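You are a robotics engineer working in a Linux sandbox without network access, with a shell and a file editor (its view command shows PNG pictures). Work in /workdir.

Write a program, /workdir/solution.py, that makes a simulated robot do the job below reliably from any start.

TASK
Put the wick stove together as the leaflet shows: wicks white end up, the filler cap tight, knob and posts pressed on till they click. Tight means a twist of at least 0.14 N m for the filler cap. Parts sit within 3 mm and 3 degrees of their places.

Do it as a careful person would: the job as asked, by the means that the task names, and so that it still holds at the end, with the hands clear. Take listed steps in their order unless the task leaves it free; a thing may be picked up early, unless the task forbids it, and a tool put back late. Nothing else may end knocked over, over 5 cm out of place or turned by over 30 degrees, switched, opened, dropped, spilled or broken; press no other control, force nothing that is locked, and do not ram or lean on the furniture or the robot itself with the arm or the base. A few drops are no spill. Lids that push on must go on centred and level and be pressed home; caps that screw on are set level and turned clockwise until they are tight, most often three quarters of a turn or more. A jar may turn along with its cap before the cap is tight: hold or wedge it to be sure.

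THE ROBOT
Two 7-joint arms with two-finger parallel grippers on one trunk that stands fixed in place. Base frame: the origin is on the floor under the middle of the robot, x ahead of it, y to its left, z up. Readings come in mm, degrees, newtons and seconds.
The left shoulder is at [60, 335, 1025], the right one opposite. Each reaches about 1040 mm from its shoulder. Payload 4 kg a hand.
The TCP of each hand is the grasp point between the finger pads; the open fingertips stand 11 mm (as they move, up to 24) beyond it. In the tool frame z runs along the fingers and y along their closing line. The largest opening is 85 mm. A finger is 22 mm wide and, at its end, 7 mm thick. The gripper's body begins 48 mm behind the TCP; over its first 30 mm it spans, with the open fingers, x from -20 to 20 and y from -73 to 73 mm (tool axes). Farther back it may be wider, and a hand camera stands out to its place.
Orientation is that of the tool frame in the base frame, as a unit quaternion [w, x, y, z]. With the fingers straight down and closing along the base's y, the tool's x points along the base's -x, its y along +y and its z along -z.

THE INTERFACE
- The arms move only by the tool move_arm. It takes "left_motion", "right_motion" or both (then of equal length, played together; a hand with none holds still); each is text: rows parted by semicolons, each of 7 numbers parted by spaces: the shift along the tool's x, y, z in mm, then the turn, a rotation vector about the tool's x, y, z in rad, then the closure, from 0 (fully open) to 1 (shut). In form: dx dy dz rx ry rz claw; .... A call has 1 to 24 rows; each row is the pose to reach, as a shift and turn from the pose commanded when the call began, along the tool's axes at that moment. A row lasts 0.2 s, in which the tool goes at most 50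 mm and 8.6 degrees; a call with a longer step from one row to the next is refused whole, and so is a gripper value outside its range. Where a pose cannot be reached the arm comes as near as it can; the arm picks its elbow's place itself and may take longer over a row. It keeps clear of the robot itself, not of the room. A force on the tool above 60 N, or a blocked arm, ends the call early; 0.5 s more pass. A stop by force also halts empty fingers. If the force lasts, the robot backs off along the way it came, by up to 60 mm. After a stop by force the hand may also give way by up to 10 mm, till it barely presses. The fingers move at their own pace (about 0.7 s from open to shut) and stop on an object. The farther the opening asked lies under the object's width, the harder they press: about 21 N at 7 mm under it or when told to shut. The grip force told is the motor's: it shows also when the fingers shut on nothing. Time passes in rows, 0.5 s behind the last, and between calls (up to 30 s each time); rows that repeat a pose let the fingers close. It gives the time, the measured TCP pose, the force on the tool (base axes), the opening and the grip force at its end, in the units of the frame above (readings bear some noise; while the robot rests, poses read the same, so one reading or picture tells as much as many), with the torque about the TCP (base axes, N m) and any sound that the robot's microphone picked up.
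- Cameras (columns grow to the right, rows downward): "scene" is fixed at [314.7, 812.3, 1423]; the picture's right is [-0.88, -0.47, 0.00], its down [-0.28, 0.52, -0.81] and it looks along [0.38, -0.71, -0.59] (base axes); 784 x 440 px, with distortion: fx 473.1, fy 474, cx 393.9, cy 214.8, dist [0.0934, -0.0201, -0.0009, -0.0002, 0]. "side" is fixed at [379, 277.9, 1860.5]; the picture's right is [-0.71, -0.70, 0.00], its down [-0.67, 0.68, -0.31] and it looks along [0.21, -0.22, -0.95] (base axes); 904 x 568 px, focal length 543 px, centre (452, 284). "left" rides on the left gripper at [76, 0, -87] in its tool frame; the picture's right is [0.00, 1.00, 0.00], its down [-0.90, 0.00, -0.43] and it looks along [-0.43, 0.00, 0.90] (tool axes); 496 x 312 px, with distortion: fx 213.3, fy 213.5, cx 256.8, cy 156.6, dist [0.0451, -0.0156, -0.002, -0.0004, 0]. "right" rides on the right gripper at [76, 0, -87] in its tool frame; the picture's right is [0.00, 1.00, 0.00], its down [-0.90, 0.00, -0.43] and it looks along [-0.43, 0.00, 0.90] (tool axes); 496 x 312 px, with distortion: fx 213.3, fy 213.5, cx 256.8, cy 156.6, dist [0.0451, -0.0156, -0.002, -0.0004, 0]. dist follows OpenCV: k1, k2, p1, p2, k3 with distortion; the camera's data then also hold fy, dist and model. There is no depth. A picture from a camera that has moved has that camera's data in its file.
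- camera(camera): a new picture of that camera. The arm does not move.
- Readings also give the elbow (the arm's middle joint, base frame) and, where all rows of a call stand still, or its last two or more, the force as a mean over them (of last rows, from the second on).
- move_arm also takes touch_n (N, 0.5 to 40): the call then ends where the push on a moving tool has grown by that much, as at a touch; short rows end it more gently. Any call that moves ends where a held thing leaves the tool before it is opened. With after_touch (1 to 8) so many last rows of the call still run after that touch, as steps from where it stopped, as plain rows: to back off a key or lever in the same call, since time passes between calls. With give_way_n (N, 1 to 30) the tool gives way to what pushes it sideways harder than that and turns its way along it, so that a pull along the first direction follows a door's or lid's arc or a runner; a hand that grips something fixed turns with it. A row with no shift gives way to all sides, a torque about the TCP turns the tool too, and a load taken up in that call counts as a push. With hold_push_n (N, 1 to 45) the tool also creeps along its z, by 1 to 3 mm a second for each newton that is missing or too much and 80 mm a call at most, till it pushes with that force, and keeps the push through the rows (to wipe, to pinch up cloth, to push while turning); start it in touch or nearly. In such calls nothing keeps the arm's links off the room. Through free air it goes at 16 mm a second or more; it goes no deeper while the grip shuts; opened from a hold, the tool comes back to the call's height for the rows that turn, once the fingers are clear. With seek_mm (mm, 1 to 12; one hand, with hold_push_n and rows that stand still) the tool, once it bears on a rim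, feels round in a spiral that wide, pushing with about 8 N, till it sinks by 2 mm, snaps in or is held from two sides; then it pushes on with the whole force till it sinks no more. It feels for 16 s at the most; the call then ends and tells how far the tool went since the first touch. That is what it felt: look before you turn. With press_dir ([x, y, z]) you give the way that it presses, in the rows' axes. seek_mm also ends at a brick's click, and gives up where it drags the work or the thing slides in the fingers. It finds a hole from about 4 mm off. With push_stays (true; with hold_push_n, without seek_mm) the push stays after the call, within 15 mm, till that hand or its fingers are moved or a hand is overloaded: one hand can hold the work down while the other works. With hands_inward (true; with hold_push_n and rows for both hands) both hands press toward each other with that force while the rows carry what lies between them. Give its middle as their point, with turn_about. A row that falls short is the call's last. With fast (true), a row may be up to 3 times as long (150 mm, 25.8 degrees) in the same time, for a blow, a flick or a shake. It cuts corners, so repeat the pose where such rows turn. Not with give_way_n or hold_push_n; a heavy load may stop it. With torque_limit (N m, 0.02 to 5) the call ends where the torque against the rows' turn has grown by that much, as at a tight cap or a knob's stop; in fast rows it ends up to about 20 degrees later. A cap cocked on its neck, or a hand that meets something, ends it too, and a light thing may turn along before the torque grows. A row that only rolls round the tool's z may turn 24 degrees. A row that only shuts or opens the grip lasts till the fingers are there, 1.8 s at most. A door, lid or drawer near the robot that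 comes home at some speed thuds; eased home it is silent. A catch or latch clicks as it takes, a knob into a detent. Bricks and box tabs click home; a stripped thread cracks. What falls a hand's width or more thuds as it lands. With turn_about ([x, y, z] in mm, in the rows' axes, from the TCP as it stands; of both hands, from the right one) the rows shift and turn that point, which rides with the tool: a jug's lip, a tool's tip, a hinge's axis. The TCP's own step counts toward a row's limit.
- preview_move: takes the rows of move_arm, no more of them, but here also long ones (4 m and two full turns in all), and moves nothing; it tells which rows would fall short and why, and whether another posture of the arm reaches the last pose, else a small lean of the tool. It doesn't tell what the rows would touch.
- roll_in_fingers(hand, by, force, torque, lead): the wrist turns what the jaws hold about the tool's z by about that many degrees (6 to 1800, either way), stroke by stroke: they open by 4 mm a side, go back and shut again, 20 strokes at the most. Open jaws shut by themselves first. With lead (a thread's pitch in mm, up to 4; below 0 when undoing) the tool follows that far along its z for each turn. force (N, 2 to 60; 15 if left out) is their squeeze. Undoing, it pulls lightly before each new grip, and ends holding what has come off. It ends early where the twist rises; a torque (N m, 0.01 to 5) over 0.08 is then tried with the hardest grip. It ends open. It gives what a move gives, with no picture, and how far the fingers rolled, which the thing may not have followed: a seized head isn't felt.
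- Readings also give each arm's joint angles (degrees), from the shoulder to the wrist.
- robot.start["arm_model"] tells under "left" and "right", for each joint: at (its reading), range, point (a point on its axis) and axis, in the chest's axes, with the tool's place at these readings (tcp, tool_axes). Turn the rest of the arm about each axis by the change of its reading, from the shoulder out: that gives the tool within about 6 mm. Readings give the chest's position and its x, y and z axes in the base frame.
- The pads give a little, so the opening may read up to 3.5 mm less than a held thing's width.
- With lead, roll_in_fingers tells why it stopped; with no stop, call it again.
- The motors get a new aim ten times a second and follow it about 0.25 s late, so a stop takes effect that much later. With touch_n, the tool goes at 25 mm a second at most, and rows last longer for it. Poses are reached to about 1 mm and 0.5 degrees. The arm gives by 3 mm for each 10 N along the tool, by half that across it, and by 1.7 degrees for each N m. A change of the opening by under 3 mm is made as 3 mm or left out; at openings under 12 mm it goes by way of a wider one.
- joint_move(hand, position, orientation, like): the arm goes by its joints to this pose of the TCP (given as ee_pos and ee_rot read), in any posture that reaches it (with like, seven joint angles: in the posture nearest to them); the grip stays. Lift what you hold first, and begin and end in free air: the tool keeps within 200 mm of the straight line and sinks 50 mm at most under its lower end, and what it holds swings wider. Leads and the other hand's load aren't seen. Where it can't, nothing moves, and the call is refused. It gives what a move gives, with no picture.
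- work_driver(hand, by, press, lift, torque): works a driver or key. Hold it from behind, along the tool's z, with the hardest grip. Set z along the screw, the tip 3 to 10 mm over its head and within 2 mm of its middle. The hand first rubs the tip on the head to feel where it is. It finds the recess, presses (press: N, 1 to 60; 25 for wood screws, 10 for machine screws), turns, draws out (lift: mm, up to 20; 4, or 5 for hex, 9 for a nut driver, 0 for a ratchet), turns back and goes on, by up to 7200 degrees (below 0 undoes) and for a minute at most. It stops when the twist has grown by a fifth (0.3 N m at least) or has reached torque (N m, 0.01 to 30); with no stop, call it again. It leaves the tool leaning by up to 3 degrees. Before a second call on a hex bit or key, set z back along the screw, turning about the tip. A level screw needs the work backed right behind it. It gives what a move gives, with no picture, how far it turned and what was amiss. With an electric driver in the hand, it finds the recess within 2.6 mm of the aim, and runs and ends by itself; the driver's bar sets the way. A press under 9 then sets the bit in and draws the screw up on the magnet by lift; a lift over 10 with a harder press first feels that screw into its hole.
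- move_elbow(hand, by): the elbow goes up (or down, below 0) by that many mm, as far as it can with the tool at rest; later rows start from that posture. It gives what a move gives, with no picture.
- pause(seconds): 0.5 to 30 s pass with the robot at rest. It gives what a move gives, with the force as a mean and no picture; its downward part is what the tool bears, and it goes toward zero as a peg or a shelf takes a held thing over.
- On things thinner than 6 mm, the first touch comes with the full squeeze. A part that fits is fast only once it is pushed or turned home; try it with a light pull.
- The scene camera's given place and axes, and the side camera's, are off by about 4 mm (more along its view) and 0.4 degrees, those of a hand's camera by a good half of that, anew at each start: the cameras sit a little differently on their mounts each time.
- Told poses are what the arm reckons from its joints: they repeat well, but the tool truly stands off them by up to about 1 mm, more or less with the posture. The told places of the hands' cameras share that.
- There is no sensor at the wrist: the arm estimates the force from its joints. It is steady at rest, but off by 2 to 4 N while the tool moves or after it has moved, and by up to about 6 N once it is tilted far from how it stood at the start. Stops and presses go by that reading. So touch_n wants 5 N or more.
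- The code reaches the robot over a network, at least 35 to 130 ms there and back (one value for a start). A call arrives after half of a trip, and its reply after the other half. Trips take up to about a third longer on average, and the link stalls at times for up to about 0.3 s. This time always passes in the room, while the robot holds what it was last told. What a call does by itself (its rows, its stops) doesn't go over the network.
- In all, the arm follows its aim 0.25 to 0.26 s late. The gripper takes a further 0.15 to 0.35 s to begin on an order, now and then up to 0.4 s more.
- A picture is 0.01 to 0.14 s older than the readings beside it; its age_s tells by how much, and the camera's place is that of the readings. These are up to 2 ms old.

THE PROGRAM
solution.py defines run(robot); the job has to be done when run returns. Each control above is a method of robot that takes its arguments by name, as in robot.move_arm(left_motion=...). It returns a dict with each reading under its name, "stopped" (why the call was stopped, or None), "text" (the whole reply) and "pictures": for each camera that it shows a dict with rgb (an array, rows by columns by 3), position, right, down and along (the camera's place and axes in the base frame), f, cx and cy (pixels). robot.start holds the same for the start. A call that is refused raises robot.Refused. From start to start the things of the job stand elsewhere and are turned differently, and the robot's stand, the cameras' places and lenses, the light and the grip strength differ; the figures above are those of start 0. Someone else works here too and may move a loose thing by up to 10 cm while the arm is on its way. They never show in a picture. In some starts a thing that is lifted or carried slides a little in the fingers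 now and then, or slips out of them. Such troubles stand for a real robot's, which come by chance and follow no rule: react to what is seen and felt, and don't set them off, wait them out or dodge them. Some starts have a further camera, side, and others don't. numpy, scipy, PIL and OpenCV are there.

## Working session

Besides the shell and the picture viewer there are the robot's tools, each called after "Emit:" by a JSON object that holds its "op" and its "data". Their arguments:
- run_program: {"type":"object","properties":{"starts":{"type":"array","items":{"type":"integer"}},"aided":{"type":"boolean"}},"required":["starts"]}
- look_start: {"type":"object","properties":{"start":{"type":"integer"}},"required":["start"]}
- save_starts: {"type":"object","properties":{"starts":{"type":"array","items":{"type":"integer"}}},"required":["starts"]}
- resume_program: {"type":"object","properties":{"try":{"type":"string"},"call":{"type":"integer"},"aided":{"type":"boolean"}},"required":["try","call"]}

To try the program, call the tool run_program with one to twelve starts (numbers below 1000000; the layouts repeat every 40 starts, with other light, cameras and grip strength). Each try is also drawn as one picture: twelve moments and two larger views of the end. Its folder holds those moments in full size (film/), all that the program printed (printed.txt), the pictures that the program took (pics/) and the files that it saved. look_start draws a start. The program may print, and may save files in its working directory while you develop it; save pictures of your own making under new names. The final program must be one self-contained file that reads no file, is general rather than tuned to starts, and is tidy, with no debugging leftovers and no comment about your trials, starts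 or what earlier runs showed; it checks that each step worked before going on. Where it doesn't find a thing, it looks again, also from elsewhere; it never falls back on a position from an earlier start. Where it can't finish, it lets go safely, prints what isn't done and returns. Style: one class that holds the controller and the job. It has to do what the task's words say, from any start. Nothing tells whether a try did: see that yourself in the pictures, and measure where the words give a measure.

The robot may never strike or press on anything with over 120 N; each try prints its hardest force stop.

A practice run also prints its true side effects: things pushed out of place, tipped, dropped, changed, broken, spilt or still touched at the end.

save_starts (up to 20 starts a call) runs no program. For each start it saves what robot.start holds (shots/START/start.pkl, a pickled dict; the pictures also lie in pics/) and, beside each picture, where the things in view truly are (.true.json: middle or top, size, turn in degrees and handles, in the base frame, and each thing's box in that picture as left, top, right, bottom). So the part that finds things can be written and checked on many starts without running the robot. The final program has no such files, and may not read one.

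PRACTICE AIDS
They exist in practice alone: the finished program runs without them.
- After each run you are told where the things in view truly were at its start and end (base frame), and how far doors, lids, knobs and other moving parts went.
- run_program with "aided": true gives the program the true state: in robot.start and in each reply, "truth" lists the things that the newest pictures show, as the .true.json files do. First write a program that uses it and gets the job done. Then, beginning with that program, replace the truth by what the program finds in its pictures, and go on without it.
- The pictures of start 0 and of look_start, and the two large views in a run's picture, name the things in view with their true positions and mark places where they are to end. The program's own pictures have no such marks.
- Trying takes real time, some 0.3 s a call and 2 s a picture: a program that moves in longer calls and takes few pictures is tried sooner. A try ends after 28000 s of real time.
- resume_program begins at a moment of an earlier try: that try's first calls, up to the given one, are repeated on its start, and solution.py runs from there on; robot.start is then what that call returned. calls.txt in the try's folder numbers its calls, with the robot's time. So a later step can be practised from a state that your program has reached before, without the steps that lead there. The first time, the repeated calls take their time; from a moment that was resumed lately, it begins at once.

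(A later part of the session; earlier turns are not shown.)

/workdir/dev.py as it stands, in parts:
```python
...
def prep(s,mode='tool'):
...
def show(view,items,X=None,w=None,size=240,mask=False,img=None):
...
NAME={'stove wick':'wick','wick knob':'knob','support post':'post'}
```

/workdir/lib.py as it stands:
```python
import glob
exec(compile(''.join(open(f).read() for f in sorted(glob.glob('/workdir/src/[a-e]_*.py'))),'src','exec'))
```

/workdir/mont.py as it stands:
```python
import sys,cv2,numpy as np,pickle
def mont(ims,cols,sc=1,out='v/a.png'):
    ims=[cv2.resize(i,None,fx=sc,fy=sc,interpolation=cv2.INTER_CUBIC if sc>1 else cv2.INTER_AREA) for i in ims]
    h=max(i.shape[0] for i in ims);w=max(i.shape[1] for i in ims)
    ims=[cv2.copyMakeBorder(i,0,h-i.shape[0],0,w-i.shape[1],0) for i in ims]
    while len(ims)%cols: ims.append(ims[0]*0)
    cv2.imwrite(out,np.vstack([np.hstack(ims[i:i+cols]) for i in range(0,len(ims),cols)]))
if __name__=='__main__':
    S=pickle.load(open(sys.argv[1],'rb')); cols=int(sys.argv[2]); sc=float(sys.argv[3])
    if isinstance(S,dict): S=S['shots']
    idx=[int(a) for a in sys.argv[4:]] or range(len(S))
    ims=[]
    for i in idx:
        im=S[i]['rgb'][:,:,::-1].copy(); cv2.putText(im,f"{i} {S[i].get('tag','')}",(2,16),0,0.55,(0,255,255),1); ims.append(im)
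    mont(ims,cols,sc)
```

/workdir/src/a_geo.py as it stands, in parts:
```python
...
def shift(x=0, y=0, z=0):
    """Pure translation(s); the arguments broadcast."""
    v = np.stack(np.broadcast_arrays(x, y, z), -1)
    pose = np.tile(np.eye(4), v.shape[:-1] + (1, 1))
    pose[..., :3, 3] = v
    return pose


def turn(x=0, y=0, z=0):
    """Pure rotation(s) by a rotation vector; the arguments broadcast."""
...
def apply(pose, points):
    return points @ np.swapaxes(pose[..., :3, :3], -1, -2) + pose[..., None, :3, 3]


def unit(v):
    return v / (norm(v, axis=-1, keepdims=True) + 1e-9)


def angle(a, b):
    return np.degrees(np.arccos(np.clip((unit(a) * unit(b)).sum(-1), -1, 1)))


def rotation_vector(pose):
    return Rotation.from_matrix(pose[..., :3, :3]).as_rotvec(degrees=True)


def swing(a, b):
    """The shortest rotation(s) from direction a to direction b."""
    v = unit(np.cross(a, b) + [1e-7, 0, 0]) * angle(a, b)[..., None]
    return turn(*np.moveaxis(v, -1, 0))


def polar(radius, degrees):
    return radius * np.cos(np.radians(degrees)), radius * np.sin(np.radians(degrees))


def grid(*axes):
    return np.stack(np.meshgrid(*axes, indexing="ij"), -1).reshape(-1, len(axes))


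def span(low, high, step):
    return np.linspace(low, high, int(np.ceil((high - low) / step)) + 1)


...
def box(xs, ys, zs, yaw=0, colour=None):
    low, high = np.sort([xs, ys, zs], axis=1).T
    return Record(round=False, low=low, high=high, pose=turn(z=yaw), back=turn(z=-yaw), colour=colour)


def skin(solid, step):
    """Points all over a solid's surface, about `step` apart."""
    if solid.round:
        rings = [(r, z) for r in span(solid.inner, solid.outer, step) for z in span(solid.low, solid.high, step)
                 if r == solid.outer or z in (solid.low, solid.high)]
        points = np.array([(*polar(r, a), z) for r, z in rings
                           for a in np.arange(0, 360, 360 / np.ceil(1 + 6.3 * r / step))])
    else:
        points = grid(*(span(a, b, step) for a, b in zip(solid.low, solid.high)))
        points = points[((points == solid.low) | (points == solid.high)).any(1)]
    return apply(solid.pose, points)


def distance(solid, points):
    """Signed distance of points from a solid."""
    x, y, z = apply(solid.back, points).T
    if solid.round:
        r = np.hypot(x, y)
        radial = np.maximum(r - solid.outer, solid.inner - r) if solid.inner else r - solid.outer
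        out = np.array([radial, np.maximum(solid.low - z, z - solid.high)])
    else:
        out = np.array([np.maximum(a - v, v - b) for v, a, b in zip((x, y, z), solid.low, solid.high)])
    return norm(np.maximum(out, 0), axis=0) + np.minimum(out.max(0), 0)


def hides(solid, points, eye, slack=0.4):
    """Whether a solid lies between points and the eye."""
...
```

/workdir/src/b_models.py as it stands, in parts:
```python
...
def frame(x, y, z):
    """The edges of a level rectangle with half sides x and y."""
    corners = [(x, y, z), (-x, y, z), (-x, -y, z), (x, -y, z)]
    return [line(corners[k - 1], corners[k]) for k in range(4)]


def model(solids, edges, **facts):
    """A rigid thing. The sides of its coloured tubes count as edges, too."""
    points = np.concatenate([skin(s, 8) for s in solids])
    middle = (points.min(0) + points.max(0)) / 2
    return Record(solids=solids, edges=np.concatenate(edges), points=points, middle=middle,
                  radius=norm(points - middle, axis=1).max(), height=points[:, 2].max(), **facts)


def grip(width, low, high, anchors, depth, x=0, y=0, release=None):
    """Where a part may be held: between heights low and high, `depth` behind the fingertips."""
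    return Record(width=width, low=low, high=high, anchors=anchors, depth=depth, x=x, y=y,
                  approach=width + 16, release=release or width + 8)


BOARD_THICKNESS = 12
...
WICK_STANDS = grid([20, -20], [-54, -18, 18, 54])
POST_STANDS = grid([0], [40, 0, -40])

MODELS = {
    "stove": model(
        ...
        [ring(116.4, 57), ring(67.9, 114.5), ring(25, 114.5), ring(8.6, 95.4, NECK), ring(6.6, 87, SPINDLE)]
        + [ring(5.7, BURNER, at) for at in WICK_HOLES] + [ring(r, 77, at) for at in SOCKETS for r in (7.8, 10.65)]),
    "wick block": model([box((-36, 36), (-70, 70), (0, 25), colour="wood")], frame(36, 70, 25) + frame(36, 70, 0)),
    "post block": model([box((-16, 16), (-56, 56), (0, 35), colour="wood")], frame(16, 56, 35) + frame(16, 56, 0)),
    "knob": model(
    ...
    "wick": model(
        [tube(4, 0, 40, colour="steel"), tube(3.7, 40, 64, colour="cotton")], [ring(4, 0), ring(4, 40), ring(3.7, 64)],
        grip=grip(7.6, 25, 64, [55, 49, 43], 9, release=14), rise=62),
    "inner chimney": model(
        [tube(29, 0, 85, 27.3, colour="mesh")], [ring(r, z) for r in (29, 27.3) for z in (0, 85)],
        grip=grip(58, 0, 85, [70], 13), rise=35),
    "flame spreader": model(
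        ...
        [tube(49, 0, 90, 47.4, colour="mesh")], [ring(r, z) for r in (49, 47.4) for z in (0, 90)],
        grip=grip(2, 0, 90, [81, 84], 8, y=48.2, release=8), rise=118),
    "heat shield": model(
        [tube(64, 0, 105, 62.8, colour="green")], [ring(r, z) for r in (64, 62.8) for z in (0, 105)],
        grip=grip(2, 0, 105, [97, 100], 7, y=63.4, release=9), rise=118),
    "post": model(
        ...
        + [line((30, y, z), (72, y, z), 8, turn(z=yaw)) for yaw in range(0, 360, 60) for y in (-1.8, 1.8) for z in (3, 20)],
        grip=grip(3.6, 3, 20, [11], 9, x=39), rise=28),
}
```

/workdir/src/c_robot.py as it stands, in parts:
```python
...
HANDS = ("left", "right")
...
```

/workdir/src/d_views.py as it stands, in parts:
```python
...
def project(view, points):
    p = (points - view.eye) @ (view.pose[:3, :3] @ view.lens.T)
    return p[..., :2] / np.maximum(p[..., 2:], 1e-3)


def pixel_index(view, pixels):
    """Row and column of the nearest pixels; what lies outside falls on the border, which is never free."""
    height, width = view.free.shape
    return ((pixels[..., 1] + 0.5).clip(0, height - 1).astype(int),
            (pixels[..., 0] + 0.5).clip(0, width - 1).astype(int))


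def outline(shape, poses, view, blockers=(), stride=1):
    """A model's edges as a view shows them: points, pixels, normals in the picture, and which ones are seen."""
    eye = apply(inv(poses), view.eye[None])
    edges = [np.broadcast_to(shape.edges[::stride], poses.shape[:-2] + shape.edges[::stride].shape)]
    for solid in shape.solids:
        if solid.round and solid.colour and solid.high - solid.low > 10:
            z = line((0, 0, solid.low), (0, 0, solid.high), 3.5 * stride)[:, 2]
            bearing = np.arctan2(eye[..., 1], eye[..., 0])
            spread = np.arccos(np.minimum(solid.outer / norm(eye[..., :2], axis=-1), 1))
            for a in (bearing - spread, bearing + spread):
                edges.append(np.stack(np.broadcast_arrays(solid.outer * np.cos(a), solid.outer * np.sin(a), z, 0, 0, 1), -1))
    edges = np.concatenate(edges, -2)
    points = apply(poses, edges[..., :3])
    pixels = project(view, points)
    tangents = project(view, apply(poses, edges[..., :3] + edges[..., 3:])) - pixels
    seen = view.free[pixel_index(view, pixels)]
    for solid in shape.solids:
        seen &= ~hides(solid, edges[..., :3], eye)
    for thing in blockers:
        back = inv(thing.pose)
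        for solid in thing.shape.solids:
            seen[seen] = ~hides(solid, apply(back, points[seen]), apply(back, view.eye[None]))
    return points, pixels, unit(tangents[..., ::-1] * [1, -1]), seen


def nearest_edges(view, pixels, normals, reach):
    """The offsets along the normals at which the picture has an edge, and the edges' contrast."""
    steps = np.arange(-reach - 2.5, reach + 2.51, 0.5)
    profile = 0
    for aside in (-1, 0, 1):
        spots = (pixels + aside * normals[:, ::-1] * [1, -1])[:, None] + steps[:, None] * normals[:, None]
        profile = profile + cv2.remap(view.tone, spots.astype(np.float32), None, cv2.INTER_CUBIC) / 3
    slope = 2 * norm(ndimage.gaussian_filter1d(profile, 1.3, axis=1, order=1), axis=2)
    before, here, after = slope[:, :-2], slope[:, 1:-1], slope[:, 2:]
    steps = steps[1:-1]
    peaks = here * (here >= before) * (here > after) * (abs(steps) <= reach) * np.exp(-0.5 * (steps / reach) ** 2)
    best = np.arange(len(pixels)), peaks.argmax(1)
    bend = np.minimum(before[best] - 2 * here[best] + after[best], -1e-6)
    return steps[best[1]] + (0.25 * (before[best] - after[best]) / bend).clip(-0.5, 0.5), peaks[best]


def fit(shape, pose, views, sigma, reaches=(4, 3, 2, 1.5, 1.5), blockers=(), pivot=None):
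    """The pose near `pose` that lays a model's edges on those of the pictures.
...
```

View /workdir/v/a.png

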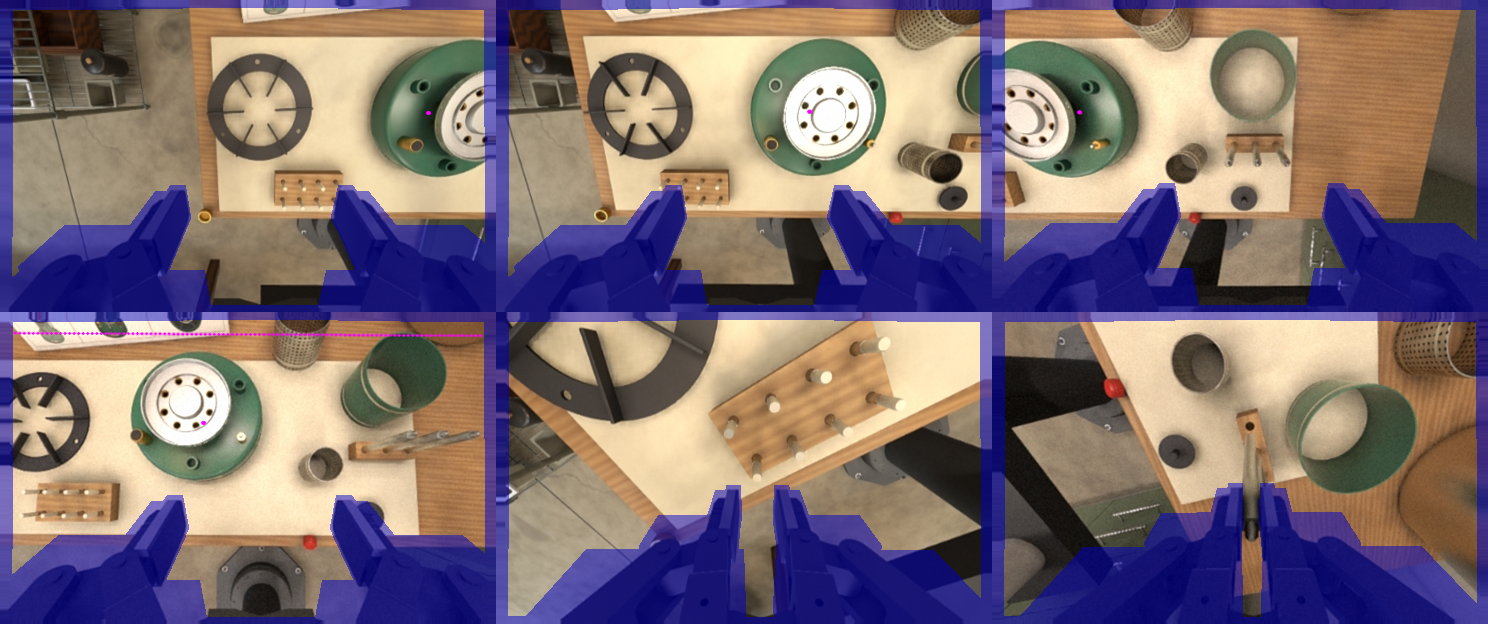

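```bash
cd /workdir; python3 - <<'EOF'
s=open('src/b_models.py').read()
old=s[s.index('def model('):s.index('def grip(')]
new='''def model(solids, edges, spin=0, level=False, cell=4, **facts):
    """A rigid thing. The sides of its coloured tubes count as edges, too.

    spin: the turn after which it looks the same (0 if round); level: it can only stand level;
    cell: the step in which it is searched for.
    """
    points = np.concatenate([skin(s, 8) for s in solids])
    middle = (points.min(0) + points.max(0)) / 2
    patches = {}
    for colour in dict.fromkeys(s.colour for s in solids if s.colour):
        spots = np.concatenate([skin(s, 4, inset=True) for s in solids if s.colour == colour])
        patches[colour] = np.random.default_rng(0).permutation(spots)[:48]
    return Record(solids=solids, edges=np.concatenate(edges), points=points, patches=patches, middle=middle,
                  radius=norm(points - middle, axis=1).max(), height=points[:, 2].max(),
                  spin=spin, level=level, cell=cell, **facts)


'''
s=s.replace(old,new)
s=s.replace('''for r in (7.8, 10.65)]),''','''for r in (7.8, 10.65)],
        spin=360, level=True, cell=8),
    "board": model([box((-180, 180), (-430, 430), (-BOARD_THICKNESS, 0), colour="board")], frame(180, 430, 0),
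                   spin=180, level=True, cell=10),''')
s=s.replace('''frame(36, 70, 25) + frame(36, 70, 0)),''','''frame(36, 70, 25) + frame(36, 70, 0),
                        spin=180, level=True),''').replace('''frame(16, 56, 35) + frame(16, 56, 0)),''','''frame(16, 56, 35) + frame(16, 56, 0),
                        spin=180, level=True),''')
s=s.replace("grip=grip(58, 0, 85, [70], 13), rise=35","cell=5, grip=grip(58, 0, 85, [70], 13), rise=35").replace("grip=grip(2, 0, 90,","cell=6, grip=grip(2, 0, 90,").replace("grip=grip(2, 0, 105,","cell=6, grip=grip(2, 0, 105,").replace("grip=grip(3.6,","spin=120, cell=6, grip=grip(3.6,")
s=s.replace('colour="mesh"','colour="steel"')
s=s.replace('''MODELS = {''','''# Ranges of log(red / green), log(blue / green) and log(brightness), relative to the board.
COLOURS = {
    "board": ((-0.03, 0.03), (-0.04, 0.03), (-0.25, 0.3)),
    "wood": ((0.15, 0.28), (-0.3, -0.16), (-1.2, -0.2)),
    "green": ((-0.8, -0.12), (-0.2, 0.05), (-1.8, -0.3)),
    "red": ((0.55, 1.5), (-0.2, 0.2), (-1.8, -0.2)),
    "brass": ((-0.1, 0.35), (-0.9, -0.4), (-1.0, 0.4)),
    "iron": ((-0.07, 0.04), (0.07, 0.2), (-2.2, -0.75)),
    "steel": ((-0.03, 0.1), (-0.14, 0.04), (-2.0, -0.45)),
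    "cotton": ((-0.03, 0.06), (-0.1, 0.02), (-0.5, 0.3)),
}

MODELS = {''')
open('src/b_models.py','w').write(s)
s=open('src/a_geo.py').read()
old=s[s.index('def skin('):s.index('def distance(')]
new='''def skin(solid, step, inset=False):
    """Points all over a solid's surface, about `step` apart, or just under it."""
    cut = inset * np.minimum(2, (solid.high - solid.low) / 3)
    low, high = solid.low + cut, solid.high - cut
    if solid.round:
        outer = solid.outer - inset * min(2, (solid.outer - solid.inner) / 2)
        rings = [(r, z) for r in span(solid.inner, outer, step) for z in span(low, high, step)
                 if r == outer or z in (low, high)]
        points = np.array([(*polar(r, a), z) for r, z in rings
                           for a in np.arange(0, 360, 360 / np.ceil(1 + 6.3 * r / step))])
    else:
        points = grid(*(span(a, b, step) for a, b in zip(low, high)))
        points = points[((points == low) | (points == high)).any(1)]
    return apply(solid.pose, points)


'''
s=s.replace(old,new)
s=s.replace('''UP = np''','''def directions(step):
    """Unit vectors all round, about `step` degrees apart, with straight up, level and straight down among them."""
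    return np.array([(*polar(across, a), up) for up, across in zip(*polar(1, np.arange(0, 181, step)))
                     for a in np.linspace(0, 360, max(1, round(360 * across / step)), endpoint=False)])


UP = np''')
s+='''

def separation(thing, points):
    """Signed distance of points from a thing where it stands; those far from it are only estimated."""
    local = apply(inv(thing.pose), points)
    gaps = norm(local - thing.shape.middle, axis=1) - thing.shape.radius
    near = gaps < 70
    gaps[near] = np.min([distance(solid, local[near]) for solid in thing.shape.solids], axis=0)
    return gaps
'''
open('src/a_geo.py','w').write(s)
EOF
cat > src/e_search.py <<'EOF'


# ------------------------------------------------------------------ finding things

def board_colour(views):
    """The colour of the largest bright surface in the views."""
    pixels = np.concatenate([view.image[view.free] for view in views])
    low, high = np.percentile(pixels.sum(1), [75, 92])
    return np.median(pixels[(pixels.sum(1) >= low) & (pixels.sum(1) <= high)], axis=0)


def colour_map(view, colour):
    """How well each pixel matches a colour, from 0 to 1."""
    if colour not in view.maps:
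        r, g, b = np.log((cv2.GaussianBlur(view.image, (0, 0), 0.7) + 8) / (view.white + 8)).transpose(2, 0, 1)
        misses = [(value - value.clip(*limits)) / scale for value, limits, scale
                  in zip((r - g, b - g, (r + g + b) / 3), COLOURS[colour], (0.06, 0.06, 0.15))]
        view.maps[colour] = np.exp(-sum(miss ** 2 for miss in misses))
    return view.maps[colour]


def edge_map(view, spread):
    """How clearly there is an edge near each pixel, from 0 to 1, for eight directions of its normal."""
    if spread not in view.maps:
        dx, dy = (ndimage.gaussian_filter(view.tone, (0.8, 0.8, 0), order) for order in ((0, 1, 0), (1, 0, 0)))
        slopes = [norm(dx * x + dy * y, axis=2) for x, y in zip(*np.float32(polar(1, np.arange(0, 180, 22.5))))]
        layers = []
        for k, slope in enumerate(slopes):
            contrast = np.maximum(slope - 1.5 * slopes[k - 4], 0)
            layer = contrast / (contrast + 1.5 + 1.5 * cv2.GaussianBlur(slope, (0, 0), 4))
            wide = cv2.dilate(layer, np.ones((2 * spread + 1,) * 2, np.uint8))
            layers.append((layer + cv2.GaussianBlur(wide, (0, 0), 0.4 + spread / 2) * 2) / 3)
        view.maps[spread] = np.dstack(layers)
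    return view.maps[spread]


def evidence(shape, poses, views, spread=0, blockers=(), stride=1):
    """How well the pictures bear out a model at each pose: its edges, weighed by its colours."""
    edges, edge_count, colours, colour_count = 0, 0, 0, 0
    for view in views:
        _, pixels, normals, seen = outline(shape, poses, view, blockers, stride)
        layer = np.round(np.arctan2(normals[..., 1], normals[..., 0]) / np.pi * 8).astype(int) % 8
        edges += (edge_map(view, spread)[(*pixel_index(view, pixels), layer)] * seen).sum(-1)
        edge_count += seen.sum(-1)
        for colour, spots in shape.patches.items():
            points = apply(poses, spots[::stride])
            index = pixel_index(view, project(view, points))
            shown = unblocked(points, view.free[index], view.eye, blockers)
            colours += (colour_map(view, colour)[index] * shown).sum(-1)
            colour_count += shown.sum(-1)
    doubt = 0.2 * seen.shape[-1]
    return edges / (edge_count + doubt) * (0.25 + 0.75 * colours / (colour_count + 1))


def proposals(shape, views, low, high, turns, known):
    """For each orientation, the poses at which most of the model's main colour stands out in the views.

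    Its middle lies between low and high in x and y, its lowest point between them in z.
    """
    colour, spots = next(iter(shape.patches.items()))
    cell = shape.cell
    pad = int(shape.radius / cell) + 2
    count = np.ceil((high - low) / cell).astype(int) + 1
    lowest = apply(turns, shape.points - shape.middle)[..., 2].min(1)
    steps = np.round((apply(turns, spots - shape.middle) - lowest[:, None, None] * UP) / cell).astype(int) + [pad, pad, 0]
    size = count + [2 * pad, 2 * pad, steps[..., 2].max()]
    cells = low + cell * (grid(*map(np.arange, size)) - [pad, pad, 0])
    total, number = 0, 0.5
    for view in views:
        index = pixel_index(view, project(view, cells))
        total, number = total + colour_map(view, colour)[index] * view.free[index], number + view.free[index]
    volume = (total / number).astype(np.float32)
    around = ndimage.gaussian_filter(volume.reshape(size), (3, 3, 0))
    for thing in known:
        busy = volume > 0.2
        volume[busy] *= separation(thing, cells[busy]) > 0
    volume = np.ascontiguousarray((volume.reshape(size) - 0.7 * around).transpose(2, 0, 1))
    poses, merits = [], []
    for rotation, offsets, foot in zip(turns, steps, lowest):
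        match = sum(volume[z:z + count[2], x:x + count[0], y:y + count[1]] for x, y, z in offsets)
        best = match.max(0)
        x, y = np.nonzero(best == ndimage.maximum_filter(best, 5))
        top = np.argsort(-best[x, y])[:2 + 600 // len(turns)]
        places = low + cell * np.c_[x[top], y[top], match[:, x[top], y[top]].argmax(0)] - foot * UP
        poses.append(shift(*places.T) @ rotation @ shift(*-shape.middle))
    return np.concatenate(poses)


def distinct(shape, poses, scores, count):
    """The best poses that differ from one another."""
    marks = apply(poses, shape.middle + np.array([[0, 0, 0], [0, 0, 20], [20 * bool(shape.spin), 0, 0]]))
    scores, chosen = scores.copy(), []
    while len(chosen) < count and scores.max() > 0:
        chosen.append(scores.argmax())
        scores[norm(marks - marks[chosen[-1]], axis=2).max(1) < 9] = 0
    return poses[chosen]


def climb(shape, poses, views):
    """Better each pose by trying others around it, in ever smaller steps."""
    random = np.random.default_rng(0)
    lean = min(14, np.degrees(1.5 * shape.cell / shape.radius))
    size = np.array([shape.cell] * 3 + [lean * (not shape.level)] * 2 + [lean])
    for scale, spread in ((1, 2), (0.8, 2), (0.6, 1), (0.4, 1), (0.3, 1)):
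        steps = (random.normal(size=(50, 6)) * size * scale * (np.arange(50) > 0)[:, None]).T
        tries = poses[:, None] @ shift(*shape.middle) @ shift(*steps[:3]) @ turn(*steps[3:]) @ shift(*-shape.middle)
        poses = tries[np.arange(len(poses)), evidence(shape, tries, views, spread, stride=2).argmax(1)]
    return poses


def settle(shape, pose, views, known):
    """Fit a rough pose to the pictures, with the turn about its axis that suits them best."""
    sigma = [5, 5, 5] + [0.01 if shape.level else 10] * 2 + [5]
    pose = fit(shape, pose, views, sigma, blockers=known)
    if shape.spin:
        turned = pose @ turn(z=np.arange(0, shape.spin, 2))
        pose = fit(shape, turned[evidence(shape, turned, views, 1).argmax()], views, sigma, blockers=known)
    return pose


def search(shape, views, low, high, known):
    """The pose of a thing in a region that the views bear out best, and how well they do."""
    turns = turn(z=np.arange(0, 180, 5)) if shape.level else swing(UP, directions(15))
    poses = proposals(shape, views, np.array(low, float), np.array(high, float), turns, known)
    poses = climb(shape, distinct(shape, poses, evidence(shape, poses, views, 2, stride=2), 14), views)
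    poses = np.array([settle(shape, pose, views, known)
                      for pose in distinct(shape, poses, evidence(shape, poses, views, 1), 5)])
    scores = evidence(shape, poses, views, 0, known)
    return poses[scores.argmax()], scores.max()
EOF
python3 - <<'EOF'
s=open('/workdir/src/d_views.py').read()
old=s[s.index("    for thing in blockers:\n"):s.index("def nearest_edges")]
s=s.replace(old,'''    return points, pixels, unit(tangents[..., ::-1] * [1, -1]), unblocked(points, seen, view.eye, blockers)


''')
s=s.replace("def outline(",'''def unblocked(points, seen, eye, things):
    """Those of the seen points that no thing hides from the eye."""
    for thing in things:
        back = inv(thing.pose)
        local, origin = apply(back, points), apply(back, eye[None])[0]
        near = seen & (norm(np.cross(unit(local - origin), thing.shape.middle - origin), axis=-1) < thing.shape.radius)
        if near.any():
            seen[near] = ~np.any([hides(solid, local[near], origin[None]) for solid in thing.shape.solids], axis=0)
    return seen


def outline(''')
open('/workdir/src/d_views.py','w').write(s)
EOF
cat >> dev.py <<'EOF'
def whiten(d):
    for h in HANDS:
        V=[v['view'] for v in d['shots'] if v['cam']==h]; W=board_colour(V[:2])
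        for v in V: v.white=W
def thing(n,pose): return Record(name=n,shape=MODELS[n],pose=pose)
def mid(t): return apply(t.pose,t.shape.middle[None])[0]
def cmp(t,T):
    c=[u for u in T if NAME.get(u['name'],u['name'])==t.name]
    if not c: return ''
    P=apply(t.pose,t.shape.points); m=(P.min(0)+P.max(0))/2
    u=min(c,key=lambda u:norm(m-u['centre'])); return f"err {m-u['centre']} tilt {angle(t.pose[:3,2],UP):.0f}/{u['tilt']}"
EOF
cat > x2.py <<'EOF'
from dev import *
import time,sys
ims=[]
for s in map(int,sys.argv[1:]):
    d=prep(s); whiten(d); V=[v['view'] for v in d['shots'] if v['tag']=='survey' and v['phase']==0]; known=[]
    for n in ['stove','board','wick block','post block','heat shield','pan support','outer chimney','inner chimney','flame spreader','filler cap','knob']:
        t0=time.time()
        if n=='stove': lo,hi=[400,-400,700],[950,400,790]
        else:
            S=known[0].pose[:3,3]
            lo,hi=(S+[-150,-100,-12],S+[150,100,-12]) if n=='board' else (S+[-250,-480,0],S+[150,480,0]) if 'block' in n else (S+[-260,-600,-12],S+[280,480,0])
        P,sc=search(MODELS[n],V,lo,hi,known); t=thing(n,P); known.append(t)
        print(s,f'{n:15}{sc:.2f} {time.time()-t0:.1f}s',cmp(t,d['truth'][0]) or (P[:3,3]-np.r_[d['O']+[40,-20],742],rotation_vector(P)))
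        if 'block' in n: known+=[thing(n[:4],P@shift(*p)) for p in (WICK_STANDS if n[0]=='w' else POST_STANDS)]
    ims+=[show(v,[(t.shape,t.pose) for t in known]) for v in V[1::2]]
mont(ims,2)
EOF
python3 x2.py 9 27
```

```text
9 stove          0.30 7.5s (array([ 0.15, -1.09,  0.06]), array([-0. ,  0. , -0.2]))
9 board          0.37 1.5s (array([-44.74,  -0.63,  -1.85]), array([  0.  ,   0.01, 179.99]))
9 wick block     0.35 0.7s (array([-160.03,  236.04,   -3.17]), array([-0.  ,  0.  , -0.22]))
9 post block     0.33 0.7s (array([ -59.83, -350.81,    0.56]), array([  0.  ,   0.  , 179.65]))
9 heat shield    0.30 1.2s err [-0.37 -1.3  -0.82] tilt 180/0
9 pan support    0.34 4.3s err [ 0.72 -0.2  -2.44] tilt 1/0
9 outer chimney  0.25 1.2s err [-408.73  310.58   15.05] tilt 60/10
9 inner chimney  0.38 1.3s err [ 0.44 -1.75 -0.31] tilt 1/0
9 flame spreader 0.39 1.3s err [  0.48  -0.98 -11.6 ] tilt 178/0
9 filler cap     0.24 0.9s err [ 0.37 -1.25 -3.38] tilt 167/180
9 knob           0.37 0.9s err [-0.62 -1.66 -4.32] tilt 150/40
27 stove          0.30 7.0s (array([-0.97,  0.45, -0.84]), array([-0.  , -0.  ,  0.06]))
27 board          0.29 1.5s (array([-45.74, -47.61,  -2.45]), array([-0.  ,  0.  , -0.04]))
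27 wick block     0.38 0.7s (array([-160.44,  237.21,   -2.02]), array([  0. ,   0. , 179.9]))
27 post block     0.25 0.7s (array([147.62, 371.69,   2.61]), array([-0.  , -0.  , -0.47]))
27 heat shield    0.30 1.2s err [ 1.83 -4.53 -6.69] tilt 174/0
27 pan support    0.35 4.6s err [-0.44  0.35 -2.01] tilt 0/0
27 outer chimney  0.33 1.2s err [-0.47 -0.25 -4.71] tilt 1/0
27 inner chimney  0.31 1.3s err [-0.96  0.21 -1.05] tilt 88/90
27 flame spreader 0.42 1.3s err [ -1.7    0.06 -14.86] tilt 178/0
27 filler cap     0.34 0.9s err [-0.04  1.72 -1.16] tilt 5/0
27 knob           0.42 0.9s err [-0.58  2.18 -4.44] tilt 144/0
```

```bash
cd /workdir; python3 - <<'EOF'
s=open('src/b_models.py').read()
s=s.replace("skin(s, 8) for","skin(s, 2 * cell) for").replace("skin(s, 4, inset=True)","skin(s, cell, inset=True)").replace("permutation(spots)[:48]","permutation(spots)[:16 * cell - 20]")
s=s.replace('''    "wick block": model''','''    "table": model([box((-900, 900), (-900, 900), (-50, -BOARD_THICKNESS))], frame(900, 900, -BOARD_THICKNESS), cell=100),
    "wick block": model''')
s=s.replace("def model(solids, edges, spin=0, level=False, cell=4, **facts):","def model(solids, edges, spin=0, level=False, reversible=False, cell=4, **facts):")
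s=s.replace("spin=spin, level=level, cell=cell","spin=spin, level=level, reversible=reversible, cell=cell").replace("    cell: the step","    reversible: its two ends are alike; cell: the step")
s=s.replace("cell=5, grip","reversible=True, cell=5, grip").replace("cell=6, grip=grip(2,","reversible=True, cell=6, grip=grip(2,")
open('src/b_models.py','w').write(s)
s=open('src/a_geo.py').read()
s=s[:s.index('def separation')]+'''def separation(things, points, horizon=70):
    """Signed distance of points from the nearest of some things, up to the horizon."""
    flat = points.reshape(-1, 3)
    gaps = np.full(len(flat), float(horizon))
    low, high = flat.min(0, initial=np.inf), flat.max(0, initial=-np.inf)
    for thing in things:
        centre, reach = middle(thing), thing.shape.radius + horizon
        if norm(centre - centre.clip(low, high)) < reach:
            near = ((flat - centre) ** 2).sum(1) < reach ** 2
            local = apply(inv(thing.pose), flat[near])
            gaps[near] = np.min([gaps[near]] + [distance(solid, local) for solid in thing.shape.solids], axis=0)
    return gaps.reshape(points.shape[:-1])


def middle(thing):
    return apply(thing.pose, thing.shape.middle[None])[0]
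'''
open('src/a_geo.py','w').write(s)
s=open('src/e_search.py').read()
s=s.replace('''    for thing in known:
        busy = volume > 0.2
        volume[busy] *= separation(thing, cells[busy]) > 0
''','''    busy = volume > 0.2
    volume[busy] *= separation(known, cells[busy], 1) > 0
''').replace("poses, merits = [], []","poses = []")
s=s[:s.index('def climb')]+'''def clearance(shape, poses, known):
    """The gap between a thing and the nearest known one; below 0 where they overlap."""
    return separation(known, apply(poses, np.concatenate([shape.edges[::2, :3], *shape.patches.values()])), 12).min(-1)


def footing(shape, poses, known):
    """1 where a thing rests on something, less where it floats or sinks in."""
    gap = clearance(shape, poses, known) if known else np.zeros(poses.shape[:-2])
    return 0.5 + 0.5 / (1 + (gap / np.where(gap > 0, 8, 6)) ** 2)


def climb(shape, poses, views, known):
    """Better each pose by trying others around it, in ever smaller steps."""
    random = np.random.default_rng(0)
    lean = min(14, np.degrees(1.5 * shape.cell / shape.radius))
    size = np.array([shape.cell] * 3 + [lean * (not shape.level)] * 2 + [lean])
    for scale, spread in ((1, 2), (0.8, 2), (0.6, 1), (0.4, 1), (0.3, 1)):
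        steps = (random.normal(size=(50, 6)) * size * scale * (np.arange(50) > 0)[:, None]).T
        tries = poses[:, None] @ shift(*shape.middle) @ shift(*steps[:3]) @ turn(*steps[3:]) @ shift(*-shape.middle)
        scores = evidence(shape, tries, views, spread, stride=2) * footing(shape, tries, known)
        poses = tries[np.arange(len(poses)), scores.argmax(1)]
    return poses


def laid_down(shape, pose, known):
    """The nearest pose in which a thing stands or lies flat on what is under it."""
    axis = pose[:3, 2]
    flat = np.sign(axis[2]) * UP if abs(axis[2]) > 0.7 else axis * [1, 1, 0]
    centre = shift(*apply(pose, shape.middle[None])[0])
    pose = centre @ swing(axis, flat) @ inv(centre) @ pose
    heights = shift(z=np.arange(9, -9, -0.5)) @ pose
    return heights[np.argmax(clearance(shape, heights, known) < 0.25)]


def settle(shape, pose, views, known, flat):
    """Fit a rough pose to the pictures, flat on its support or at any lean, and find its turn about its axis."""
    sigma = [5, 5, 0.1 if known else 5, 0.01, 0.01, 8] if flat else [5, 5, 5, 10, 10, 10]
    if flat and known:
        pose = laid_down(shape, pose, known)
    pose = fit(shape, pose, views, sigma, blockers=known)
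    if shape.spin:
        turned = pose @ turn(z=np.arange(0, shape.spin, 2))
        pose = fit(shape, turned[evidence(shape, turned, views, 1).argmax()], views, sigma, blockers=known)
    return pose


def search(shape, views, low, high, known):
    """The pose of a thing in a region that the views bear out best, and how well they do."""
    axes = directions(15)
    axes = axes[axes[:, 2] > -0.1] if shape.reversible else axes
    turns = turn(z=np.arange(0, 180, 5)) if shape.level else swing(UP, axes)
    poses = proposals(shape, views, np.array(low, float), np.array(high, float), turns, known)
    scores = evidence(shape, poses, views, 2, stride=2) * footing(shape, poses, known)
    poses = climb(shape, distinct(shape, poses, scores, 14), views, known)
    poses = distinct(shape, poses, evidence(shape, poses, views, 1) * footing(shape, poses, known), 5)
    ways = [True] if shape.level else [True, False]
    poses = np.array([settle(shape, pose, views, known, flat) for pose in poses for flat in ways])
    scores = evidence(shape, poses, views, 0, known) * footing(shape, poses, known) * np.resize(np.where(ways, 1, 0.92), len(poses))
    return poses[scores.argmax()], scores.max()
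'''
open('src/e_search.py','w').write(s)
EOF
cat > x2.py <<'EOF'
from dev import *
import time,sys
ims=[]
def survey(d,say=True):
    V=[v['view'] for v in d['shots'] if v['tag']=='survey' and v['phase']==0]; known=[]
    for n in ['stove','board','wick block','post block','heat shield','pan support','outer chimney','inner chimney','flame spreader','filler cap','knob']:
        t0=time.time()
        if n=='stove': S=np.r_[d['O']+[40,-20],742]; lo,hi=S-[30,30,20],S+[30,30,20]
        else:
            S=known[0].pose[:3,3]
            lo,hi=(S+[-150,-100,-12],S+[150,100,-12]) if n=='board' else (S+[-200,-400,0],S+[110,400,0]) if 'block' in n else (S+[-260,-600,-12],S+[280,480,0])
        P,sc=search(MODELS[n],V,lo,hi,known if n!='board' else []); t=thing(n,P); known.append(t)
        if n=='board': P[2,3]=S[2]; known.append(thing('table',P))
        if say: print(s,f'{n:15}{sc:.2f} {time.time()-t0:.1f}s',cmp(t,d['truth'][0]) or (P[:3,3]-np.r_[d['O']+[40,-20],742],rotation_vector(P)[2].round(1)))
        if 'block' in n: known+=[thing(n[:4],P@shift(*p)) for p in (WICK_STANDS if n[0]=='w' else POST_STANDS)]
    return known
for s in map(int,sys.argv[1:]):
    d=prep(s); whiten(d); known=survey(d); pickle.dump([(t.name,t.pose) for t in known],open(f'v/known{s}.pkl','wb'))
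EOF
export OMP_NUM_THREADS=1; (python3 x2.py 9 27 5 13 15 > v/o1 &  python3 x2.py 4 33 31 12 38 22 > v/o2; wait); cat v/o1 v/o2 | sed 's/array//g; s/np.float64//' | sort -k2,3 -s
```

```text
12 board          0.22 1.5s (([-43.51,  31.18,   1.69]), (0.0))
22 board          0.25 1.4s (([-45.08,   0.98,   0.88]), (179.7))
9 board          0.26 1.6s (([-44.76,  29.52,   0.06]), (-0.0))
33 board          0.27 1.5s (([-43.59,  -0.87,   0.15]), (-0.0))
5 board          0.28 1.4s (([-44.61,   1.27,   0.3 ]), (0.0))
15 board          0.28 1.5s (([-43.98,   0.86,  -0.22]), (179.9))
31 board          0.28 1.4s (([-43.38,   0.9 ,   1.67]), (179.7))
38 board          0.29 1.5s (([-44.3 ,   1.19,  -0.09]), (-180.0))
27 board          0.31 1.5s (([-45.68,   0.38,  -0.84]), (-0.0))
13 board          0.31 1.6s (([-44.69,  -0.51,   2.14]), (-0.1))
4 board          0.31 1.6s (([-45.37,   1.52,  -0.94]), (179.9))
9 filler cap     0.16 1.1s err [ 3.68 -4.51  1.17] tilt 165/180
27 filler cap     0.35 1.1s err [-0.17  2.19 -1.08] tilt 0/0
5 filler cap     0.31 1.3s err [-0.18  1.29  0.13] tilt 0/0
13 filler cap     0.33 1.1s err [ 1.93 -2.17  2.05] tilt 180/0
15 filler cap     0.24 1.2s err [0.72 0.67 0.02] tilt 180/0
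4 filler cap     0.30 1.1s err [-0.23  2.25 -1.17] tilt 0/0
33 filler cap     0.18 1.1s err [ 2.29  0.11 -1.68] tilt 145/33
31 filler cap     0.16 1.2s err [ 6.66 -7.31  2.59] tilt 76/26
12 filler cap     0.37 1.2s err [ 0.89 -0.43  1.85] tilt 180/0
38 filler cap     0.25 1.2s err [ 2.43 -0.28 -0.2 ] tilt 180/180
22 filler cap     0.19 1.2s err [ 1.49 -1.3   1.37] tilt 158/0
9 flame spreader 0.34 1.8s err [ 0.55 -1.12  0.01] tilt 0/0
27 flame spreader 0.36 1.5s err [-0.84  1.15 -0.87] tilt 0/0
5 flame spreader 0.28 1.7s err [0.82 0.74 0.03] tilt 0/0
13 flame spreader 0.21 1.9s err [-0.43  2.   -4.82] tilt 26/27
15 flame spreader 0.35 1.7s err [ 1.07  0.79 -0.03] tilt 0/0
4 flame spreader 0.34 1.7s err [-0.86  1.22 -1.2 ] tilt 0/0
33 flame spreader 0.20 1.8s err [ 0.98 -1.13 -7.08] tilt 21/22
31 flame spreader 0.36 1.7s err [-0.04  2.73  1.68] tilt 0/0
12 flame spreader 0.42 1.8s err [1.56 1.71 1.45] tilt 0/0
38 flame spreader 0.33 1.8s err [ 1.27  2.14 -0.01] tilt 0/0
22 flame spreader 0.28 1.7s err [-0.36  1.48  0.7 ] tilt 0/0
9 heat shield    0.29 1.7s err [-0.61 -1.01  0.58] tilt 0/0
27 heat shield    0.27 1.6s err [-1.    0.2  -0.57] tilt 0/0
5 heat shield    0.20 1.8s err [0.21 0.42 0.81] tilt 0/0
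13 heat shield    0.27 1.6s err [ 0.86 -0.95  1.7 ] tilt 11/10
15 heat shield    0.25 1.6s err [-1.08 -0.98 -2.28] tilt 9/8
4 heat shield    0.33 1.7s err [-0.14 -0.43 -0.33] tilt 0/0
33 heat shield    0.28 1.6s err [ 1.03 -0.81  0.74] tilt 0/0
31 heat shield    0.20 1.8s err [-1.53  2.    1.99] tilt 0/0
12 heat shield    0.25 1.6s err [ 1.08 -0.13 -1.88] tilt 9/8
38 heat shield    0.26 1.8s err [0.11 0.71 0.38] tilt 0/0
22 heat shield    0.21 1.7s err [-1.51  1.32  1.5 ] tilt 0/0
9 inner chimney  0.35 1.6s err [ 0.75 -1.45  0.6 ] tilt 0/0
27 inner chimney  0.13 1.5s err [222.18 300.8   39.38] tilt 72/90
5 inner chimney  0.28 1.8s err [0.2  0.09 1.01] tilt 0/0
13 inner chimney  0.29 1.6s err [0.1  1.01 3.87] tilt 2/0
15 inner chimney  0.34 1.7s err [-1.41 -0.4   0.44] tilt 0/0
4 inner chimney  0.38 1.6s err [-0.56 -0.04 -0.68] tilt 0/0
33 inner chimney  0.35 1.7s err [-0.28 -0.63  0.88] tilt 0/0
31 inner chimney  0.28 1.7s err [ 1.31 -0.01  2.36] tilt 0/0
12 inner chimney  0.35 1.7s err [1.31 1.14 2.  ] tilt 0/0
38 inner chimney  0.35 1.8s err [1.16 1.21 0.42] tilt 0/0
22 inner chimney  0.35 1.6s err [ 1.27 -0.04  1.22] tilt 0/0
5 knob           0.28 1.3s err [1.02 2.62 0.87] tilt 82/86
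22 knob           0.28 1.2s err [-0.44  3.41  1.06] tilt 90/86
9 knob           0.30 1.1s err [ 0.08 -1.75 -2.06] tilt 31/40
31 knob           0.35 1.3s err [-0.3   2.05  2.33] tilt 0/0
15 knob           0.36 1.3s err [0.74 0.02 0.05] tilt 0/0
33 knob           0.36 1.2s err [ 1.71 -1.09  0.45] tilt 0/0
38 knob           0.37 1.2s err [1.24 1.52 0.39] tilt 0/0
4 knob           0.41 1.2s err [-0.75  1.58 -0.43] tilt 0/0
27 knob           0.42 1.2s err [ 0.07  0.34 -0.17] tilt 180/0
13 knob           0.42 1.1s err [ 1.31 -0.62  2.82] tilt 0/0
12 knob           0.46 1.2s err [1.46 1.52 2.33] tilt 0/0
9 outer chimney  0.24 1.7s err [ 1.91 -0.8  -1.22] tilt 10/10
27 outer chimney  0.29 1.7s err [-1.6   0.38 -0.78] tilt 0/0
5 outer chimney  0.27 1.9s err [-0.14  0.24  0.07] tilt 0/0
13 outer chimney  0.28 1.7s err [ 0.74 -0.96  1.93] tilt 0/0
15 outer chimney  0.29 1.6s err [ 0.67  0.3  -0.32] tilt 0/0
4 outer chimney  0.24 1.6s err [-429.74  446.16   13.71] tilt 59/9
33 outer chimney  0.23 1.8s err [ 1.15 -1.24  0.38] tilt 0/0
31 outer chimney  0.24 1.8s err [-0.    0.47  1.46] tilt 0/0
12 outer chimney  0.26 1.7s err [1.34 0.43 1.65] tilt 0/0
38 outer chimney  0.31 1.8s err [0.25 2.05 0.11] tilt 0/0
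22 outer chimney  0.23 1.7s err [ 1.03 -0.62  0.66] tilt 0/0
9 pan support    0.34 6.0s err [ 0.79 -0.5  -1.16] tilt 0/0
27 pan support    0.37 6.1s err [-0.57  0.32 -1.64] tilt 0/0
5 pan support    0.07 5.8s err [-261.44 -516.33   83.49] tilt 105/0
13 pan support    0.38 6.2s err [ 0.89 -0.71  0.82] tilt 0/0
15 pan support    0.33 6.3s err [ 1.57  1.39 -1.27] tilt 0/0
4 pan support    0.37 6.0s err [ 0.32  1.67 -2.  ] tilt 0/0
33 pan support    0.31 6.1s err [ 1.87 -0.61 -0.97] tilt 0/0
31 pan support    0.26 5.9s err [3.12 0.   0.52] tilt 0/0
12 pan support    0.36 5.7s err [1.01 0.23 1.7 ] tilt 0/0
38 pan support    0.39 6.6s err [ 0.91  1.34 -0.81] tilt 0/0
22 pan support    0.32 5.9s err [ 2.5   0.65 -0.23] tilt 0/0
9 post block     0.33 0.7s (([ -59.89, -351.06,    0.09]), (179.6))
27 post block     0.25 0.8s (([ -61.37, -349.58,   -0.65]), (-0.1))
5 post block     0.35 0.8s (([ -59.37, -349.4 ,    0.07]), (-179.9))
13 post block     0.25 0.9s (([ -60.11, -349.46,    2.14]), (-0.1))
15 post block     0.32 0.8s (([ -59.76, -349.64,   -0.26]), (179.5))
4 post block     0.29 0.8s (([ -60.27, -350.36,   -0.96]), (0.0))
33 post block     0.34 0.8s (([ -58.61, -350.75,    0.13]), (0.1))
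31 post block     0.31 0.7s (([ -59.76, -348.31,    1.64]), (179.2))
12 post block     0.27 0.7s (([ -62.61, -348.06,    1.45]), (176.8))
38 post block     0.20 0.8s (([ -59.31, -347.81,   -0.27]), (-0.3))
22 post block     0.31 0.8s (([ -60.77, -348.8 ,    0.93]), (-0.1))
31 stove          0.26 5.5s (([0.63, 0.9 , 1.67]), (-0.7))
22 stove          0.28 4.5s (([0.58, 0.58, 0.88]), (-0.5))
15 stove          0.29 5.9s (([ 0.78,  0.41, -0.22]), (-0.1))
33 stove          0.29 5.4s (([ 1.03, -0.72,  0.15]), (0.1))
9 stove          0.31 6.6s (([ 0.15, -1.08,  0.06]), (-0.2))
27 stove          0.31 5.5s (([-0.97,  0.45, -0.84]), (0.1))
5 stove          0.31 5.2s (([0.38, 0.65, 0.3 ]), (0.1))
13 stove          0.32 5.2s (([ 0.34, -0.45,  2.14]), (-0.2))
4 stove          0.32 6.6s (([-0.17,  0.89, -0.94]), (-0.0))
12 stove          0.32 6.1s (([0.51, 0.87, 1.69]), (0.1))
38 stove          0.32 5.5s (([ 0.97,  1.76, -0.09]), (-0.0))
9 wick block     0.37 0.8s (([-159.32,  234.45,   -0.13]), (-0.1))
27 wick block     0.38 0.8s (([-160.3 ,  236.87,   -0.89]), (179.9))
5 wick block     0.41 0.8s (([-159.62,  236.28,    0.37]), (-179.8))
13 wick block     0.37 0.9s (([-158.79,  235.34,    2.26]), (179.7))
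15 wick block     0.35 0.9s (([-158.83,  236.54,   -0.12]), (-0.1))
4 wick block     0.41 0.9s (([-159.98,  236.92,   -0.95]), (-0.1))
33 wick block     0.36 0.9s (([-158.24,  234.49,   -0.05]), (-0.3))
31 wick block     0.30 0.8s (([-155.85,  238.27,    1.55]), (179.6))
12 wick block     0.35 0.8s (([-158.51,  236.89,    1.56]), (-180.0))
38 wick block     0.39 0.9s (([-158.71,  238.24,   -0.31]), (179.8))
22 wick block     0.37 0.9s (([-157.1 ,  236.88,    0.82]), (-0.5))
```

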